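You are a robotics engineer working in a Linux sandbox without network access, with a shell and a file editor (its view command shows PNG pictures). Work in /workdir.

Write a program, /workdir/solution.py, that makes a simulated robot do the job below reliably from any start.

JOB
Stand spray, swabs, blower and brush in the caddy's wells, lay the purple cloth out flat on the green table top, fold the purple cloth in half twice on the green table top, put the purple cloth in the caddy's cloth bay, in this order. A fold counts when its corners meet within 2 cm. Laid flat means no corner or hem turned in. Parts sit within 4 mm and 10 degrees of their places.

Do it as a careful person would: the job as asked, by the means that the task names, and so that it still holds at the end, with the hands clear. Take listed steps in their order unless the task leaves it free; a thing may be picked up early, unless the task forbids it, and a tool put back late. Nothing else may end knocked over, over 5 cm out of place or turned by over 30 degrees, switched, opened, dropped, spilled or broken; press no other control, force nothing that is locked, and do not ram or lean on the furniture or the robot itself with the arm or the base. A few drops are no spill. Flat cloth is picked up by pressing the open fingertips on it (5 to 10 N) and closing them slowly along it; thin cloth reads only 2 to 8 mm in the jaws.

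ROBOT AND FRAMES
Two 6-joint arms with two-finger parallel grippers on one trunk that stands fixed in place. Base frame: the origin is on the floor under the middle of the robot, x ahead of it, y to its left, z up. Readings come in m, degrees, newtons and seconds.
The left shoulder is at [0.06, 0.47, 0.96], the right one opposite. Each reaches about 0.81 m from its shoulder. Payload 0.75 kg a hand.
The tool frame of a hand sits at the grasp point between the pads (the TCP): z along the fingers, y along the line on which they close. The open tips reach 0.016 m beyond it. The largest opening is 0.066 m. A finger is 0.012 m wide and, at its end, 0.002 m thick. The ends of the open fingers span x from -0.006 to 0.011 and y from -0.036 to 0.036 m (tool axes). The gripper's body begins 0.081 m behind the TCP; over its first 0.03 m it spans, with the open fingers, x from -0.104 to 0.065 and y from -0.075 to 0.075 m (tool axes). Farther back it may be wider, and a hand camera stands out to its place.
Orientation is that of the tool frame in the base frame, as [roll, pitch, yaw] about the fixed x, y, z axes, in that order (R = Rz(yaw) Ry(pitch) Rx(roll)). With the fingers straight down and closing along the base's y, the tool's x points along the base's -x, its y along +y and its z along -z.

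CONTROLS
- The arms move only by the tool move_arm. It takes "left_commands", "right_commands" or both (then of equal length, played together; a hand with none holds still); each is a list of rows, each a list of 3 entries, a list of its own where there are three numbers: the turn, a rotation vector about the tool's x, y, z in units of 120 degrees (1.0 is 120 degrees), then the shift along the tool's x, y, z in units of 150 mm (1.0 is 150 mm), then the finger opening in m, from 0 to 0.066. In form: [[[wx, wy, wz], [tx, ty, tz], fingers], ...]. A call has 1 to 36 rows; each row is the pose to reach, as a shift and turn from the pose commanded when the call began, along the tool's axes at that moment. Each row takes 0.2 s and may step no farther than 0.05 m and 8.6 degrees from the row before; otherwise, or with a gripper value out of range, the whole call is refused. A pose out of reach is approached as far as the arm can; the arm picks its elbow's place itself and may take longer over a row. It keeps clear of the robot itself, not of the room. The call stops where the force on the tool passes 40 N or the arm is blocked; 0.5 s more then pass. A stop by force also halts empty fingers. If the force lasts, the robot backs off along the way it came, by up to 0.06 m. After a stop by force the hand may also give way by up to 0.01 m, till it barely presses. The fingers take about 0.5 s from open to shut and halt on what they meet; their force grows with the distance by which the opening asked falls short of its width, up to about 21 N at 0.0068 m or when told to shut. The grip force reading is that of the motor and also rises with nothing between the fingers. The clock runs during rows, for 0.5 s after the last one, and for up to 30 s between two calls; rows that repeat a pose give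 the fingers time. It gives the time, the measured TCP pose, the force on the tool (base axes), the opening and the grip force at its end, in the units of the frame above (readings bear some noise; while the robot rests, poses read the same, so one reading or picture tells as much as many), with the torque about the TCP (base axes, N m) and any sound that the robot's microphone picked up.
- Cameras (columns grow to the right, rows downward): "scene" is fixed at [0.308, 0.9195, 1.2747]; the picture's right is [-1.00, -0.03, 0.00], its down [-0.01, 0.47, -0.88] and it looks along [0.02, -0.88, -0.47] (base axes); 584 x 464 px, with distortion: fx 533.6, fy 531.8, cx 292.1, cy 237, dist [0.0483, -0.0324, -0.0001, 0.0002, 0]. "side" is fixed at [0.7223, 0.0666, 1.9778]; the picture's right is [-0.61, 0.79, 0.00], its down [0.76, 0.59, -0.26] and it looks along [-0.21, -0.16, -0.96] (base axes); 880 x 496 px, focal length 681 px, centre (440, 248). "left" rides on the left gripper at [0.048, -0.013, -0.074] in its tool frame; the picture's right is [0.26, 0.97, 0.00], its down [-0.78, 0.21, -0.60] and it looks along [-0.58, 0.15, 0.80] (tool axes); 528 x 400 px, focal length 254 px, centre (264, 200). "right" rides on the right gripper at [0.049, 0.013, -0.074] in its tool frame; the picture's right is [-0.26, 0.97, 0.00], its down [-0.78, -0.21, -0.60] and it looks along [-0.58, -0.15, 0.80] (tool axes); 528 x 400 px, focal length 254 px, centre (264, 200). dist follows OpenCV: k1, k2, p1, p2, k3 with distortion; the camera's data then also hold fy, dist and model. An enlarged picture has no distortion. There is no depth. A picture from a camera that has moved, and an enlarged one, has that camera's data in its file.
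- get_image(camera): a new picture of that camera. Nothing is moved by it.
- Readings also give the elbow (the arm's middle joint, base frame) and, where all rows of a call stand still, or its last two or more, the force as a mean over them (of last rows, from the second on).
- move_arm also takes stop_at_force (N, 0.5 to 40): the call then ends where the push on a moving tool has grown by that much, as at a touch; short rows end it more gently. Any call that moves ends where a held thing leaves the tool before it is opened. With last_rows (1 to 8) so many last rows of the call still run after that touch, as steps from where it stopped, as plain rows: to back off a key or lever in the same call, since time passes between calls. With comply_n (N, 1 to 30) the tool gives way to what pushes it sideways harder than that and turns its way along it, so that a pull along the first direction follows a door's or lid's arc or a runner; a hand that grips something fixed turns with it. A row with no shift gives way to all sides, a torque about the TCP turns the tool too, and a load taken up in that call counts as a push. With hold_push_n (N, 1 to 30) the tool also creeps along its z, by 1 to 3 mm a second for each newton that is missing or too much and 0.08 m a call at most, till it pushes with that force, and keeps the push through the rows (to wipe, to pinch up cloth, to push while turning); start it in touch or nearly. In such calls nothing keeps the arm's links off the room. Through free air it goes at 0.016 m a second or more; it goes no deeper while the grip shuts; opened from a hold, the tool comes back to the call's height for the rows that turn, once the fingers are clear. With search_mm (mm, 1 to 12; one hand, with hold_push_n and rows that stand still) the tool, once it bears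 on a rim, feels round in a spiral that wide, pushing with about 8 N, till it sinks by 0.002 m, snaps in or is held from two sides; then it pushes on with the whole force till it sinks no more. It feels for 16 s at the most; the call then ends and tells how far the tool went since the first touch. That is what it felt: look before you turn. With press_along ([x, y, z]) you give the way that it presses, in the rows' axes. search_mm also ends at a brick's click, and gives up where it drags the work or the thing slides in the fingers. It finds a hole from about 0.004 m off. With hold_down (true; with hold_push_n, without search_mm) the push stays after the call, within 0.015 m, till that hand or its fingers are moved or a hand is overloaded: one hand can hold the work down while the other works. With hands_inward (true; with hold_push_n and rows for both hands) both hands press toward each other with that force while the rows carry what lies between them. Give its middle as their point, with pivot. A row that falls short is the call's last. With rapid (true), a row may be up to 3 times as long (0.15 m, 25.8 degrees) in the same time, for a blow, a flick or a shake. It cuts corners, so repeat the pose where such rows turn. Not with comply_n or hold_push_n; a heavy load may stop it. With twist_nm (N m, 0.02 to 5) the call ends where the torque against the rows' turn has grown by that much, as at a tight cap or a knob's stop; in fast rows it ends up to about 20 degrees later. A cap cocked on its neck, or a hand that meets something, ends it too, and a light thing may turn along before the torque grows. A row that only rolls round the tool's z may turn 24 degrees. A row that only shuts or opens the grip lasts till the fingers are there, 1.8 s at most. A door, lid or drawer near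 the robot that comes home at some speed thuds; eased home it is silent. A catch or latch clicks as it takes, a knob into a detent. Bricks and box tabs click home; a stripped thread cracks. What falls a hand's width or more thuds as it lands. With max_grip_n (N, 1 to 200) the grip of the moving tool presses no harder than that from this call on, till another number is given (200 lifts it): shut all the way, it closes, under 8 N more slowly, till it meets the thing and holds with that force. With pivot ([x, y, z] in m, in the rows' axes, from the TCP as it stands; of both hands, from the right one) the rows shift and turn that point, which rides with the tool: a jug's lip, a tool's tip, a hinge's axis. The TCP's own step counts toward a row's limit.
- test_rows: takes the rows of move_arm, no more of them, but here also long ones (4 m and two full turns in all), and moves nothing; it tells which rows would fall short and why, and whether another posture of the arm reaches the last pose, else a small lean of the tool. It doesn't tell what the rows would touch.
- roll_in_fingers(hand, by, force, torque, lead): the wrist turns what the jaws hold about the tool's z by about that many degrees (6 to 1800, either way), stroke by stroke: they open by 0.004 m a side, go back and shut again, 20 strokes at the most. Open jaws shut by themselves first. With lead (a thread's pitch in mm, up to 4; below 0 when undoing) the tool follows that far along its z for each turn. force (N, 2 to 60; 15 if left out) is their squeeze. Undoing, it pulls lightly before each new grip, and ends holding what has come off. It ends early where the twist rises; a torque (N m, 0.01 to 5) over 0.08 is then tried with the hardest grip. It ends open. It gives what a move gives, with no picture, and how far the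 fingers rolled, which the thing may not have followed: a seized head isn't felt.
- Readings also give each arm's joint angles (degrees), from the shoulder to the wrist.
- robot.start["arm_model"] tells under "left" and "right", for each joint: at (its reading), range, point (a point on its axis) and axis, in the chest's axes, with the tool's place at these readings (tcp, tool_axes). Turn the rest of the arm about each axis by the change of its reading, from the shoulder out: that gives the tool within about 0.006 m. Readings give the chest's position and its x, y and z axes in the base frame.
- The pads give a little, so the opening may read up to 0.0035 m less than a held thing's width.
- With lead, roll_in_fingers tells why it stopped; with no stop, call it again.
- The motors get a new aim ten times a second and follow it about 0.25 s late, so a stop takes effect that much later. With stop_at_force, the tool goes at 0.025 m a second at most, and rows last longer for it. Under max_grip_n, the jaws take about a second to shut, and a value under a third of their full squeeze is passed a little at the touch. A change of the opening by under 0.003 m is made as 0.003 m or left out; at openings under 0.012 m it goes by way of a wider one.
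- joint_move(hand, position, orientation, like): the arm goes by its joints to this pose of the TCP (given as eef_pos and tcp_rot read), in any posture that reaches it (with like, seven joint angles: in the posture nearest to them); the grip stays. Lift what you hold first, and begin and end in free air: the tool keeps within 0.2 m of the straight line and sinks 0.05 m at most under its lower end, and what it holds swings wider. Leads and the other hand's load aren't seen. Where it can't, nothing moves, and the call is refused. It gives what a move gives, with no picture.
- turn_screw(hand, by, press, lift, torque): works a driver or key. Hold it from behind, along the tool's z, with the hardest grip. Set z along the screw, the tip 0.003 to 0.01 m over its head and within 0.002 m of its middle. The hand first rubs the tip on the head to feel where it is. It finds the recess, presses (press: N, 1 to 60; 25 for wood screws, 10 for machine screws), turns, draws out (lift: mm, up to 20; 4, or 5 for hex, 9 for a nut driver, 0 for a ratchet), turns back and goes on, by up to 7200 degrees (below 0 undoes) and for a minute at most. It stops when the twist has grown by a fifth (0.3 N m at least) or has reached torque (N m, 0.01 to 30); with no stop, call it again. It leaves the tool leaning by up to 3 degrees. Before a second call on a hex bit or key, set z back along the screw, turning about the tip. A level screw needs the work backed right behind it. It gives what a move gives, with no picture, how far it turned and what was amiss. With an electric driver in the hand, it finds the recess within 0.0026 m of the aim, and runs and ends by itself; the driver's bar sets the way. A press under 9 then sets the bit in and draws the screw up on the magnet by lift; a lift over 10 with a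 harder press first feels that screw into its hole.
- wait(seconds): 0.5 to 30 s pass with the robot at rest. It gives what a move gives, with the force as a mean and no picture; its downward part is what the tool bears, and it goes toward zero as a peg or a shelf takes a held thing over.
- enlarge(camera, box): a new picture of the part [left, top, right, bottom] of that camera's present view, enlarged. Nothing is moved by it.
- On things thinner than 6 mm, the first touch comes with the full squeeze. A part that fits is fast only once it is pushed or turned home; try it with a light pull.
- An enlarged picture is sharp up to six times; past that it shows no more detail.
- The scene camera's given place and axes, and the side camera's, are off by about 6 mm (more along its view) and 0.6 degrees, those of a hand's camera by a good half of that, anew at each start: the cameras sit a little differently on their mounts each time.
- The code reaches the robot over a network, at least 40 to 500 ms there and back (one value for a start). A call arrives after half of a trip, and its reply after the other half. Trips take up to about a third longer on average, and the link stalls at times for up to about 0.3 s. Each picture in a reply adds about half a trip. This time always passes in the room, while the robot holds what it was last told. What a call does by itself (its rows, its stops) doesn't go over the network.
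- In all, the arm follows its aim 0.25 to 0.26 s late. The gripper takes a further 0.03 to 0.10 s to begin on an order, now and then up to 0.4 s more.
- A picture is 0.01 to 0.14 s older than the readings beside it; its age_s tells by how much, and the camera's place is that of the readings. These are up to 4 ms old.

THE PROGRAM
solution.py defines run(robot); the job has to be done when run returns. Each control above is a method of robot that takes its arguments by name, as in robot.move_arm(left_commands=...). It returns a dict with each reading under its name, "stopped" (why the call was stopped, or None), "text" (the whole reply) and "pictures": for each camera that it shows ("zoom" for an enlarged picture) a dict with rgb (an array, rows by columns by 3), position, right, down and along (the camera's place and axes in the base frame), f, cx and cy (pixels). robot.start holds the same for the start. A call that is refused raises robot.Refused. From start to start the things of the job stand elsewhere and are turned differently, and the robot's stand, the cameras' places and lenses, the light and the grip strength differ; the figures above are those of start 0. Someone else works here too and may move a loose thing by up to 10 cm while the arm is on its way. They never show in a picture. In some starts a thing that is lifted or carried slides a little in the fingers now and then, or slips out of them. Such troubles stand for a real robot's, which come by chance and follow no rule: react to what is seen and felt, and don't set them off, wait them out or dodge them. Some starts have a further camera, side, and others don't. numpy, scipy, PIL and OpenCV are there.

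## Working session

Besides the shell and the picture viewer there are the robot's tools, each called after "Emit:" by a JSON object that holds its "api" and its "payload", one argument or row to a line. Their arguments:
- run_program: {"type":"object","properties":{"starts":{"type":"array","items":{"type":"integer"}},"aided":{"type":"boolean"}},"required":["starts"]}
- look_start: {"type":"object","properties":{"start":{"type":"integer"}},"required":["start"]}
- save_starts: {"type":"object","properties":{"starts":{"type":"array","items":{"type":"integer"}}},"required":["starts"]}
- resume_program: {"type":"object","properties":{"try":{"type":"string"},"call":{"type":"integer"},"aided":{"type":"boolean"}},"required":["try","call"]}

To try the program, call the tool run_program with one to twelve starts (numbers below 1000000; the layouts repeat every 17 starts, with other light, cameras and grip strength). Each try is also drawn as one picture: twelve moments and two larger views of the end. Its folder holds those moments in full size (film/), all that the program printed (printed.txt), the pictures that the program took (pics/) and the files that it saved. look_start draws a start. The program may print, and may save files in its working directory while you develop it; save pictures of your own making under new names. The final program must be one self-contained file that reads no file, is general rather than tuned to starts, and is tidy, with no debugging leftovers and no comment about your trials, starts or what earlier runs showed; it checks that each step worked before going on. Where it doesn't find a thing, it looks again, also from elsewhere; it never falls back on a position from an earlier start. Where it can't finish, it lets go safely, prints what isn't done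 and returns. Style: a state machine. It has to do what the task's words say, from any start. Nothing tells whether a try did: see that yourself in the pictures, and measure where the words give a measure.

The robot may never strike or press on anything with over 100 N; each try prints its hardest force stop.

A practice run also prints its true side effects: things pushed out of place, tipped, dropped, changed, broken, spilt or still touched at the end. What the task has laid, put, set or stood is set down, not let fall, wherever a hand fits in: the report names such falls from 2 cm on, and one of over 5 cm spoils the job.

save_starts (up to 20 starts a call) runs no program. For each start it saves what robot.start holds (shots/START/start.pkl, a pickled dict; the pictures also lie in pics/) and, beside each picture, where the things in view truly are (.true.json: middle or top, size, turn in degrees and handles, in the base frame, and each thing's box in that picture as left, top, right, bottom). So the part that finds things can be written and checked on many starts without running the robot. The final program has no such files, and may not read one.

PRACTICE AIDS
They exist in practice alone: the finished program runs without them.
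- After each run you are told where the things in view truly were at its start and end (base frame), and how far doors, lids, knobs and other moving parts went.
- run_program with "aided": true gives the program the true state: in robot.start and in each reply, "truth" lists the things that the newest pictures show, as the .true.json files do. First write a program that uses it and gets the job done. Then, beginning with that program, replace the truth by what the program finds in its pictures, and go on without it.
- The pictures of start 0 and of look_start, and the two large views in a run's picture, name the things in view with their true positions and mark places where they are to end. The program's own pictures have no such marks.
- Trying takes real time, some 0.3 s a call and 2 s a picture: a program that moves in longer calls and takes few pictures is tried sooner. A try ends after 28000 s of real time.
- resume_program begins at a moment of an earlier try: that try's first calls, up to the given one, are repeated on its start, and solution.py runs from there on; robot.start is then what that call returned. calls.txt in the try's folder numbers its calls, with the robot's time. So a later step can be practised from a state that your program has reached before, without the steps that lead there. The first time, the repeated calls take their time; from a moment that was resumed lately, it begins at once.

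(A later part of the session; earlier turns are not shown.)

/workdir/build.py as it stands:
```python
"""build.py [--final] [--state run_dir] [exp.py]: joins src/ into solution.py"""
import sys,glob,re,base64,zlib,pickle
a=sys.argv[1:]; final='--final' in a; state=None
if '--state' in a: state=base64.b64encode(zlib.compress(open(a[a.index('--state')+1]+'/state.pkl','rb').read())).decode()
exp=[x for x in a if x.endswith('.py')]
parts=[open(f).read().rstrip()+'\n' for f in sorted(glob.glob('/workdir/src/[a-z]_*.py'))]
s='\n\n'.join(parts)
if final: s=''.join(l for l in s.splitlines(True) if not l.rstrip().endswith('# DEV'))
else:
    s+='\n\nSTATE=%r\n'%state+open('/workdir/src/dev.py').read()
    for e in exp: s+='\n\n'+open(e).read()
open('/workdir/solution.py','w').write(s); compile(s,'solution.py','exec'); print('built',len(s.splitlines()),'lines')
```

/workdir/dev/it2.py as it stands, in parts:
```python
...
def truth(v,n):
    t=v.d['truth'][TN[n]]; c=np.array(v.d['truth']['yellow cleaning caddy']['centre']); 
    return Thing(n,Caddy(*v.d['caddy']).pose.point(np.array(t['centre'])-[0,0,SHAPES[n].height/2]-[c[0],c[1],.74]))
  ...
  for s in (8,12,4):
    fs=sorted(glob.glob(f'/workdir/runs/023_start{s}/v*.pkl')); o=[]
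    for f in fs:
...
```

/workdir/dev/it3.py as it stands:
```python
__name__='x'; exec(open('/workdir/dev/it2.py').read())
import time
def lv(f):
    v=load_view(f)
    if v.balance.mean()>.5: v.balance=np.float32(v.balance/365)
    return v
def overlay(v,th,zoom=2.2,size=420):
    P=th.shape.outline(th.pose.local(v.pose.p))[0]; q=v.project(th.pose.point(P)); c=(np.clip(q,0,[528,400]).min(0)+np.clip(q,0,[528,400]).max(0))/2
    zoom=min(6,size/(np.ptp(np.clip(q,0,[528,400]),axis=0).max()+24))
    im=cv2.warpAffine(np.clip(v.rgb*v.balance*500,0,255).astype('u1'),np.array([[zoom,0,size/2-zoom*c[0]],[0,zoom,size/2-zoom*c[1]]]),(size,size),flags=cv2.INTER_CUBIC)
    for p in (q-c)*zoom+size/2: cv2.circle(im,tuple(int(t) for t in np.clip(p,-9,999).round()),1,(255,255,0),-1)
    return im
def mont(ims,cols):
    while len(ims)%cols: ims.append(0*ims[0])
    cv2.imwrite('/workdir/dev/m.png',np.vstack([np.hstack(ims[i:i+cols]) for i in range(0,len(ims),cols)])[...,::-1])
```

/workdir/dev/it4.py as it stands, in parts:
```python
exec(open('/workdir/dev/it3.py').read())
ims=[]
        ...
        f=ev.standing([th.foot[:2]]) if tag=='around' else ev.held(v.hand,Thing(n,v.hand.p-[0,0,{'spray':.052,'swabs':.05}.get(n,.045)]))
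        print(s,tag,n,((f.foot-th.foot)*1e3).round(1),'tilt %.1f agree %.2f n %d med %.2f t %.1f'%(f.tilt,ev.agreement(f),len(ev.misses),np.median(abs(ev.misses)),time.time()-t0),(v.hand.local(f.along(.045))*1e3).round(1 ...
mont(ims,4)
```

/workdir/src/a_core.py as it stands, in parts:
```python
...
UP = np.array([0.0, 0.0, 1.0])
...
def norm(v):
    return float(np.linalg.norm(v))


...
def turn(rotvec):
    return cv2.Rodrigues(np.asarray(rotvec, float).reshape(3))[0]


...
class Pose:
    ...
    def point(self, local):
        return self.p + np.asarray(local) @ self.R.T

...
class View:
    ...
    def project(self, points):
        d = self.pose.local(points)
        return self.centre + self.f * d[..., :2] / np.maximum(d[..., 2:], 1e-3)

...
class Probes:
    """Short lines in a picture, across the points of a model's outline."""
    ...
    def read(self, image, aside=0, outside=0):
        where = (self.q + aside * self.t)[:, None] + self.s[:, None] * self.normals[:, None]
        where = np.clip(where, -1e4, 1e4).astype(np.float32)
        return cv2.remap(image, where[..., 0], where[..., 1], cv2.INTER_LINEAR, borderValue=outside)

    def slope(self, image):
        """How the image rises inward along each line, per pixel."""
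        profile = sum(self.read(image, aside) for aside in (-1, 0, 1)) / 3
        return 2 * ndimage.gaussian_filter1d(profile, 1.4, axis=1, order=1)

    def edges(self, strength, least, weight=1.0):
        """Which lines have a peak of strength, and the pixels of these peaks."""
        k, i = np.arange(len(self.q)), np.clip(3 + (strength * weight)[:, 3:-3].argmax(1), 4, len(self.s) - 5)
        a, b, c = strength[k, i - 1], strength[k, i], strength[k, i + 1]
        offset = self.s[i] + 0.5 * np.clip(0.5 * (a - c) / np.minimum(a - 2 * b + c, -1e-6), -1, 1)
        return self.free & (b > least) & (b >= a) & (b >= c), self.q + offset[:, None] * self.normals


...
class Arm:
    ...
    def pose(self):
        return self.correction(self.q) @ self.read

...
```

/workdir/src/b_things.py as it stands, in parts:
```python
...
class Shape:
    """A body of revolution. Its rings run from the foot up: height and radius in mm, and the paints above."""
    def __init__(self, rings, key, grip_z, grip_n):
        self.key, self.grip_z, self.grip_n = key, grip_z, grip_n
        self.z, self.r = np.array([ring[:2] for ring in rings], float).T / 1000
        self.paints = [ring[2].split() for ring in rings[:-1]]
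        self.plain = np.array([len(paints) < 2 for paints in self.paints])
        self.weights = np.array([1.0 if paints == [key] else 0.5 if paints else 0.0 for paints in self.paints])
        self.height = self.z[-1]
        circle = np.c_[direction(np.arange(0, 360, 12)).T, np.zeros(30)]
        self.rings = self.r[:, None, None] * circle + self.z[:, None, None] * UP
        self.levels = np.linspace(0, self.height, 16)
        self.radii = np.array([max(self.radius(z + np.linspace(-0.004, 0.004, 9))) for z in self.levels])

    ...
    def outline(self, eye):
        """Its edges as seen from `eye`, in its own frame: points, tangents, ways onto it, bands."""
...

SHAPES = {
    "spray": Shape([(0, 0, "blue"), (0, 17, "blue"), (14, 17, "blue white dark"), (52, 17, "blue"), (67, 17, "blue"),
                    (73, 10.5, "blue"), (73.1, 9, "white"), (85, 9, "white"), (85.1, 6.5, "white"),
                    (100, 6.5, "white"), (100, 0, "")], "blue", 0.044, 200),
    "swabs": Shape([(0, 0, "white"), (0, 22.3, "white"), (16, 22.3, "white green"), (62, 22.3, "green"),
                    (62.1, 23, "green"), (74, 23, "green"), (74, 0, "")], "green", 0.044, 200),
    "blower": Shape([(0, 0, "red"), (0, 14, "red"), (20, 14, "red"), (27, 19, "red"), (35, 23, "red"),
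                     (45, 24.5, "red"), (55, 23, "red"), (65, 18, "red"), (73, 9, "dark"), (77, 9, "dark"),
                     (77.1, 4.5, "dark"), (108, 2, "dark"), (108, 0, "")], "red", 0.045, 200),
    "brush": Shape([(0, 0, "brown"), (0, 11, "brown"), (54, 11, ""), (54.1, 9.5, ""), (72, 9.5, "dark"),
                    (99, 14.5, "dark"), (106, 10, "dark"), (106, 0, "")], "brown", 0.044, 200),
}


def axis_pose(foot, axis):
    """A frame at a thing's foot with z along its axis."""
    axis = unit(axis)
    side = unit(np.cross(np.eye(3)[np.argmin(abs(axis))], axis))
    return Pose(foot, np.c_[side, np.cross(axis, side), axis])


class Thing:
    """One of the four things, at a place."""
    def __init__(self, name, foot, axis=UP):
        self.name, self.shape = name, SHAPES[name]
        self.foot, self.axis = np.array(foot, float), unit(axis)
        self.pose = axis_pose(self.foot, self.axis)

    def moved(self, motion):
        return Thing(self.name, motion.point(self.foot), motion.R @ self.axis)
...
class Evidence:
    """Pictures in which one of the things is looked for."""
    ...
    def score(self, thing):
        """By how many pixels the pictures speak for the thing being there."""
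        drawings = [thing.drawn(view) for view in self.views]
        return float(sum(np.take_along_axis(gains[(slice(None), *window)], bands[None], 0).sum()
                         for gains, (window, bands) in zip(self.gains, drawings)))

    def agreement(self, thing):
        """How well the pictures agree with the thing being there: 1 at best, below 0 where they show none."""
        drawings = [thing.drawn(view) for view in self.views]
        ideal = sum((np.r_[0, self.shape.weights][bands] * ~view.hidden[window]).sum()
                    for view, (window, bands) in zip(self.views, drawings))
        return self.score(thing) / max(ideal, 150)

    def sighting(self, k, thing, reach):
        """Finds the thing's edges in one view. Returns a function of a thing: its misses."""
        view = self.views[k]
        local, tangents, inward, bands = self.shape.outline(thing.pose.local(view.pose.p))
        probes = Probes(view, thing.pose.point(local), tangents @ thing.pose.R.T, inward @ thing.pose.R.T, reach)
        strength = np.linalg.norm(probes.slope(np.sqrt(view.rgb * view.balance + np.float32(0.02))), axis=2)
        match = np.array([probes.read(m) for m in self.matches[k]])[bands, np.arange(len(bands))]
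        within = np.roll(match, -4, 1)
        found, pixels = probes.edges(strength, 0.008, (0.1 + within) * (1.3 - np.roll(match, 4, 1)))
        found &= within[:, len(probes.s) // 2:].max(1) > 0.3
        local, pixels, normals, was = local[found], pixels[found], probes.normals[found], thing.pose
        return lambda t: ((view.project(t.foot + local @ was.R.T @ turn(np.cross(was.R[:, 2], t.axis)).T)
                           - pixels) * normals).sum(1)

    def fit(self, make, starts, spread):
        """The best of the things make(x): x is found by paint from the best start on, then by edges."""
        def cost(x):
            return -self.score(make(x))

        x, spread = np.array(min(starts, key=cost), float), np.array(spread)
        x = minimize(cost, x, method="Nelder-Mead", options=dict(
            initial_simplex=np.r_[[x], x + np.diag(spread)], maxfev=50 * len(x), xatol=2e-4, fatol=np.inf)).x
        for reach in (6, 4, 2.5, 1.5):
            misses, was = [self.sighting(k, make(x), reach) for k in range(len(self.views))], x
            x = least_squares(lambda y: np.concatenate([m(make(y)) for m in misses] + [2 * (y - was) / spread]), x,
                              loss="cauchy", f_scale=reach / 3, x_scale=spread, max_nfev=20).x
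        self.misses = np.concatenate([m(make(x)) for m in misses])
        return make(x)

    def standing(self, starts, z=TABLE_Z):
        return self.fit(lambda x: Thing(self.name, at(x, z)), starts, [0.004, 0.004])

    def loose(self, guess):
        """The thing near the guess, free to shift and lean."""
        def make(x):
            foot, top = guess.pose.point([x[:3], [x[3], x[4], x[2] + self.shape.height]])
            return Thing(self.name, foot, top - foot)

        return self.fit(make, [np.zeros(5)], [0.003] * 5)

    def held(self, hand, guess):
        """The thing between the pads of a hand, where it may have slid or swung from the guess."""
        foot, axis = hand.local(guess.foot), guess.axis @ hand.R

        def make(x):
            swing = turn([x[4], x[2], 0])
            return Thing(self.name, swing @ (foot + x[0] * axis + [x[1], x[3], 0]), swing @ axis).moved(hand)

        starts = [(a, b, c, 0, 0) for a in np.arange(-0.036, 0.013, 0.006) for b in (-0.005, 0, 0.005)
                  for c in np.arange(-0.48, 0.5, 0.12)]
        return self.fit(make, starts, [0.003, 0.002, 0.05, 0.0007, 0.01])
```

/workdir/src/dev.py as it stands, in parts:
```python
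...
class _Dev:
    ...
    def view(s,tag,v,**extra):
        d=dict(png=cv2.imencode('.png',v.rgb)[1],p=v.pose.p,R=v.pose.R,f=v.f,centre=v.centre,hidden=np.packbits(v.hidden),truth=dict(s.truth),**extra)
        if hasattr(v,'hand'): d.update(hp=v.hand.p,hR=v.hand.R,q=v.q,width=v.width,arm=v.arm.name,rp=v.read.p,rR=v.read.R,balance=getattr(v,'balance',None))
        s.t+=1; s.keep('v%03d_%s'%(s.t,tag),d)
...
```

View /workdir/dev/m.png

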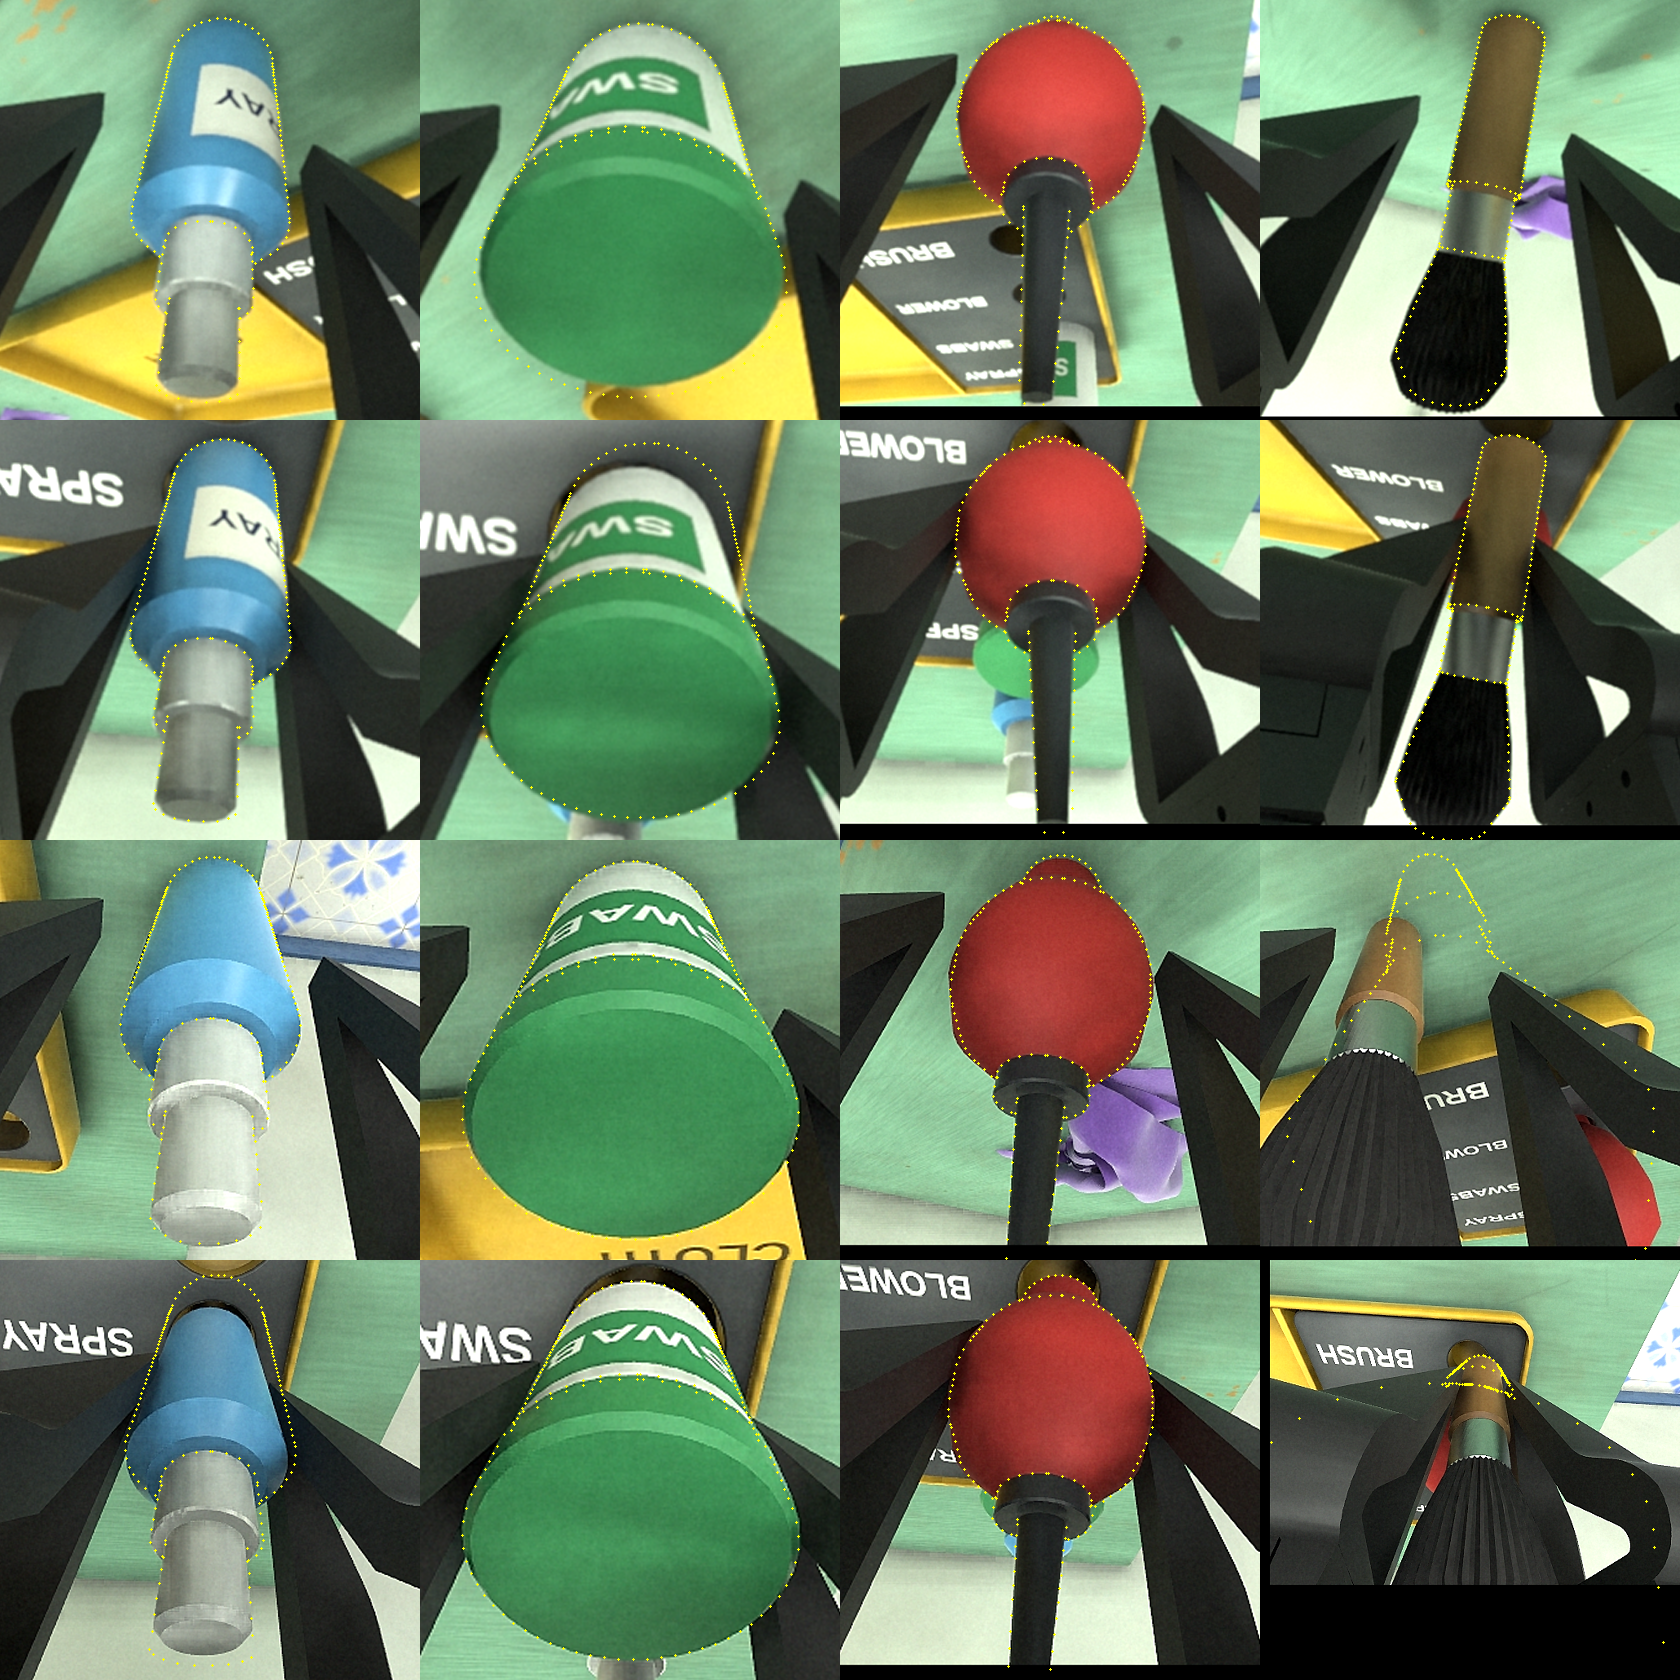

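```bash
cd /workdir; python3 - <<'E'
p='/workdir/src/b_things.py'; s=open(p).read()
a=s.index('    def fit(self, make'); b=s.index('    def standing(self')
s=s[:a]+'''    def polish(self, make, x, spread):
        """Lets the edges pull make(x) into place. Returns the thing, and how well it then fits."""
        for reach in (9, 6, 4, 2.5, 1.5):
            sightings, was = [self.sighting(k, make(x), reach) for k in range(len(self.views))], x
            x = least_squares(lambda y: np.concatenate([m(make(y)) for m, _ in sightings] + [(y - was) / spread]), x,
                              loss="cauchy", f_scale=reach / 3, x_scale=spread, max_nfev=8).x
        thing = make(x)
        support = sum(np.exp(-misses(thing) ** 2).sum() for misses, _ in sightings)
        thing.fit = support / max(sum(count for _, count in sightings), 30) * max(self.agreement(thing), 0)
        return thing

    def fit(self, make, starts, spread, keep=5):
        """The best of the things make(x), searched from the first start and those that suit the paints best."""
        starts = np.array(starts, float)
        order = np.argsort([-self.score(make(x)) for x in starts])
        return max((self.polish(make, starts[i], np.array(spread)) for i in {0, *order[:keep]}), key=lambda t: t.fit)

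'''+s[b:]
s=s.replace('''        return lambda t: ((view.project(t.foot + local @ was.R.T @ turn(np.cross(was.R[:, 2], t.axis)).T)
                           - pixels) * normals).sum(1)
''','''
        def misses(other):
            points = other.foot + local @ was.R.T @ turn(np.cross(was.R[:, 2], other.axis)).T
            return ((view.project(points) - pixels) * normals).sum(1)

        return misses, probes.free.sum()
''').replace("Returns a function of a thing: its misses.","Returns their misses as a function, and how many were sought.")
s=s.replace("0.5 if paints else 0.0","0.6 if key in paints else 0.05 if paints else 0.0")
s=s.replace('''        starts = [(a, b, c, 0, 0) for a in np.arange(-0.036, 0.013, 0.006) for b in (-0.005, 0, 0.005)
                  for c in np.arange(-0.48, 0.5, 0.12)]
        return self.fit(make, starts, [0.003, 0.002, 0.05, 0.0007, 0.01])''','''        starts = [(a, b, c, 0, 0) for a in np.arange(-0.036, 0.013, 0.004) for b in (-0.004, 0, 0.004)
                  for c in np.arange(-0.48, 0.5, 0.08)]
        return self.fit(make, [np.zeros(5)] + starts, [0.002, 0.001, 0.03, 0.0003, 0.004])''')
s=s.replace('''        self.pose = axis_pose(self.foot, self.axis)
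''','''        self.pose = axis_pose(self.foot, self.axis)
        self.fit = 0.0
''')
a=s.index('SHAPES = {'); b=s.index('def axis_pose')
s=s[:a]+'''SHAPES = {
    "spray": Shape([(0, 0, "blue"), (0, 17, "blue"), (14, 17, "blue white dark"), (52, 17, "blue"), (67, 17, "blue"),
                    (73, 9, "white"), (85, 9, "white"), (85.1, 6.5, "white"), (99, 6.5, "white"), (100, 5.5, "white"),
                    (100, 0, "")], "blue", 0.044, 200),
    "swabs": Shape([(0, 0, "white"), (0, 22.2, "white"), (16, 22.2, "white green"), (58, 22.2, "white"),
                    (62, 22.2, "green"), (62.1, 23, "green"), (72, 23, "green"), (74, 21.5, "green"),
                    (74, 0, "")], "green", 0.044, 200),
    "blower": Shape([(0, 0, "red"), (0, 14, "red"), (20, 14, "red"), (27, 19, "red"), (35, 23, "red"),
                     (45, 24.3, "red"), (55, 23, "red"), (65, 18, "red"), (73, 9, "dark"), (77, 9, "dark"),
                     (77.1, 4.5, "dark"), (108, 2, "dark"), (108, 0, "")], "red", 0.045, 200),
    "brush": Shape([(0, 0, "brown"), (0, 11, "brown"), (53, 11, "brown"), (54.5, 9.5, ""), (72, 9.5, "dark"),
                    (99, 14.5, "dark"), (106, 10, "dark"), (106, 0, "")], "brown", 0.044, 200),
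}


'''+s[b:]
open(p,'w').write(s)
E
python3 build.py exp/i1.py
cat > dev/bundle.py <<'E'
exec(open('/workdir/dev/it3.py').read())
import re
for n in SHAPES:
    sh=SHAPES[n]; items=[]
    for s in (8,12,4):
        for f in sorted(glob.glob(f'/workdir/runs/023_start{s}/v*.pkl')):
            tag=f.split('/')[-1][5:-4]
            if tag in (n+'_around',n+'_shut',n+'_hover') or (tag.endswith('hover') and list(SHAPES).index(tag.split('_')[0])<list(SHAPES).index(n)):
                v=lv(f); th=truth(v,n); ev=Evidence(n,[v]); t=ev.standing([th.foot[:2]+[a,b] for a in np.arange(-.009,.01,.003) for b in np.arange(-.009,.01,.003)])
                if t.fit>.25: items.append([v,ev,ev.loose(t),tag,s])
    rings=[[z*1e3,r*1e3,' '.join(p)] for z,r,p in zip(sh.z,sh.r,sh.paints+[[]])]; R0=np.array([r[:2] for r in rings])
    fixed={'spray':[0,1,2,3],'swabs':[0,1,2,3],'blower':[0,1],'brush':[0,1]}[n]
    for it in range(5):
        obs=[]
        for v,ev,t,tag,s in items:
            ev.shape=SHAPES[n]; t=Thing(n,t.foot,t.axis); sh=SHAPES[n]
            local,tang,inw,bands=sh.outline(t.pose.local(v.pose.p)); pr=Probes(v,t.pose.point(local),tang@t.pose.R.T,inw@t.pose.R.T,5 if it<2 else 3)
            st=np.linalg.norm(pr.slope(np.sqrt(v.rgb*v.balance+np.float32(.02))),axis=2); found,px=pr.edges(st,.012)
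            rho=np.hypot(local[:,0],local[:,1]); A=np.c_[sh.z,sh.r]; d=A[bands+1]-A[bands]; u=((np.c_[local[:,2],rho]-A[bands])*d).sum(1)/(d*d).sum(1)
            obs.append((v,t,bands[found],u[found],(local[:,:2]/rho[:,None])[found],px[found],pr.normals[found]))
        K=len(R0)
        def res(x):
            A=(R0+x[:2*K].reshape(K,2))/1e3; out=[]
            w=np.full((K,2),.7); w[fixed]=100; w[-1]=100; w[-2,0]=100
            out.append((x[:2*K].reshape(K,2)*w).ravel())
            for k,(v,t,b,u,way,px,nn) in enumerate(obs):
                y=x[2*K+5*k:2*K+5*k+5]; zr=A[b]*(1-u[:,None])+A[b+1]*u[:,None]; L=np.c_[way*zr[:,1:],zr[:,0]]
                P=t.pose.point(L@turn([y[3]*.01,y[4]*.01,0]).T+y[:3]*1e-3); out+=[((v.project(P)-px)*nn).sum(1),.3*y]
            return np.concatenate(out)
        x0=np.r_[(np.array([r[:2] for r in rings])-R0).ravel(),np.zeros(5*len(obs))]
        sol=least_squares(res,x0,loss='cauchy',f_scale=.7,max_nfev=12); x=sol.x
        A=R0+x[:2*K].reshape(K,2); A[1:-1,0]=np.maximum.accumulate(A[1:-1,0]-.05*np.arange(K-2))+.05*np.arange(K-2); A[-1,0]=A[-2,0]; A[0]=0; A[1,0]=0
        rings=[[a[0],a[1],r[2]] for a,r in zip(A,rings)]; SHAPES[n]=Shape(rings,sh.key,sh.grip_z,200)
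        for k,item in enumerate(items):
            y=x[2*K+5*k:2*K+5*k+5]; t=obs[k][1]; item[2]=Thing(n,t.pose.point(y[:3]*1e-3),t.pose.R@turn([y[3]*.01,y[4]*.01,0])@UP)
    print(n,len(items),'med %.2f'%np.median(abs(sol.fun)),[(round(float(z),1),round(float(r),1),p) for z,r,p in rings])
    print('   ',[(s,tag[-6:],round(t.tilt,1),round((t.foot[2]-.74)*1e3,1)) for v,ev,t,tag,s in items])
    globals().setdefault('ims',[]).extend([overlay(v,t,size=400) for v,ev,t,tag,s in items if 'around' in tag][:3]+[overlay(v,t,size=400) for v,ev,t,tag,s in items if 'hover' in tag][:1])
mont(ims,4)
E
time python3 dev/bundle.py
```

```text
built 1257 lines
spray 9 med 0.21 [(0.0, 0.0, 'blue'), (0.0, 17.0, 'blue'), (14.0, 17.0, 'blue white dark'), (52.0, 17.0, 'blue'), (67.1, 16.9, 'blue'), (72.6, 9.0, 'white'), (85.6, 8.9, 'white'), (88.6, 6.4, 'white'), (98.8, 6.4, 'white'), (100.0, 5.2, 'white'), (100.0, 0.0, '')]
    [(8, '_hover', 0.5, np.float64(1.2)), (8, 'around', 0.8, np.float64(0.1)), (8, 'y_shut', 0.9, np.float64(0.1)), (12, '_hover', 1.7, np.float64(0.9)), (12, 'around', 0.7, np.float64(0.3)), (12, 'y_shut', 0.7, np.float64(0.3)), (4, '_hover', 0.1, np.float64(0.8)), (4, 'around', 0.3, np.float64(0.8)), (4, 'y_shut', 0.2, np.float64(0.9))]
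swabs 8 med 0.27 [(0.0, 0.0, 'white'), (0.0, 22.2, 'white'), (16.0, 22.2, 'white green'), (58.0, 22.2, 'white'), (64.0, 22.9, 'green'), (64.1, 22.7, 'green'), (73.2, 22.7, 'green'), (74.0, 21.9, 'green'), (74.0, -0.0, '')]
    [(8, '_hover', 0.5, np.float64(0.1)), (8, 'around', 0.8, np.float64(-1.3)), (8, 's_shut', 0.9, np.float64(-0.9)), (12, '_hover', 2.0, np.float64(-0.4)), (12, '_hover', 1.4, np.float64(-2.9)), (4, '_hover', 0.9, np.float64(1.2)), (4, 'around', 0.9, np.float64(0.7)), (4, 's_shut', 1.0, np.float64(0.7))]
blower 13 med 0.14 [(0.0, 0.0, 'red'), (0.0, 14.0, 'red'), (19.3, 14.1, 'red'), (27.4, 20.9, 'red'), (39.5, 24.2, 'red'), (40.8, 24.3, 'red'), (49.8, 24.2, 'red'), (62.3, 19.9, 'red'), (72.0, 8.8, 'dark'), (76.4, 8.7, 'dark'), (76.4, 4.4, 'dark'), (108.0, 1.8, 'dark'), (108.0, -0.0, '')]
    [(8, '_hover', 0.1, np.float64(-0.6)), (8, '_hover', 0.1, np.float64(-1.0)), (8, 'around', 0.6, np.float64(0.1)), (8, 'r_shut', 1.0, np.float64(0.7)), (12, '_hover', 1.0, np.float64(1.2)), (12, '_hover', 2.3, np.float64(-0.8)), (12, '_hover', 0.2, np.float64(0.9)), (12, 'around', 1.1, np.float64(1.0)), (12, 'r_shut', 1.2, np.float64(1.0)), (4, '_hover', 1.5, np.float64(1.4)), (4, '_hover', 0.3, np.float64(2.3)), (4, 'around', 1.1, np.float64(1.7)), (4, 'r_shut', 1.3, np.float64(2.6))]
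brush 6 med 0.18 [(0.0, 0.0, 'brown'), (0.0, 11.0, 'brown'), (54.6, 11.0, 'brown'), (56.3, 9.5, ''), (74.1, 9.8, 'dark'), (99.5, 15.3, 'dark'), (106.0, 12.3, 'dark'), (106.0, -0.0, '')]
    [(8, '_hover', 1.0, np.float64(-6.7)), (8, '_hover', 1.3, np.float64(-1.8)), (12, '_hover', 1.0, np.float64(-1.9)), (4, '_hover', 0.5, np.float64(-2.8)), (4, 'around', 0.7, np.float64(0.3)), (4, 'h_shut', 0.6, np.float64(0.2))]
real	0m29.388s
user	0m35.891s
sys	0m0.406s
```

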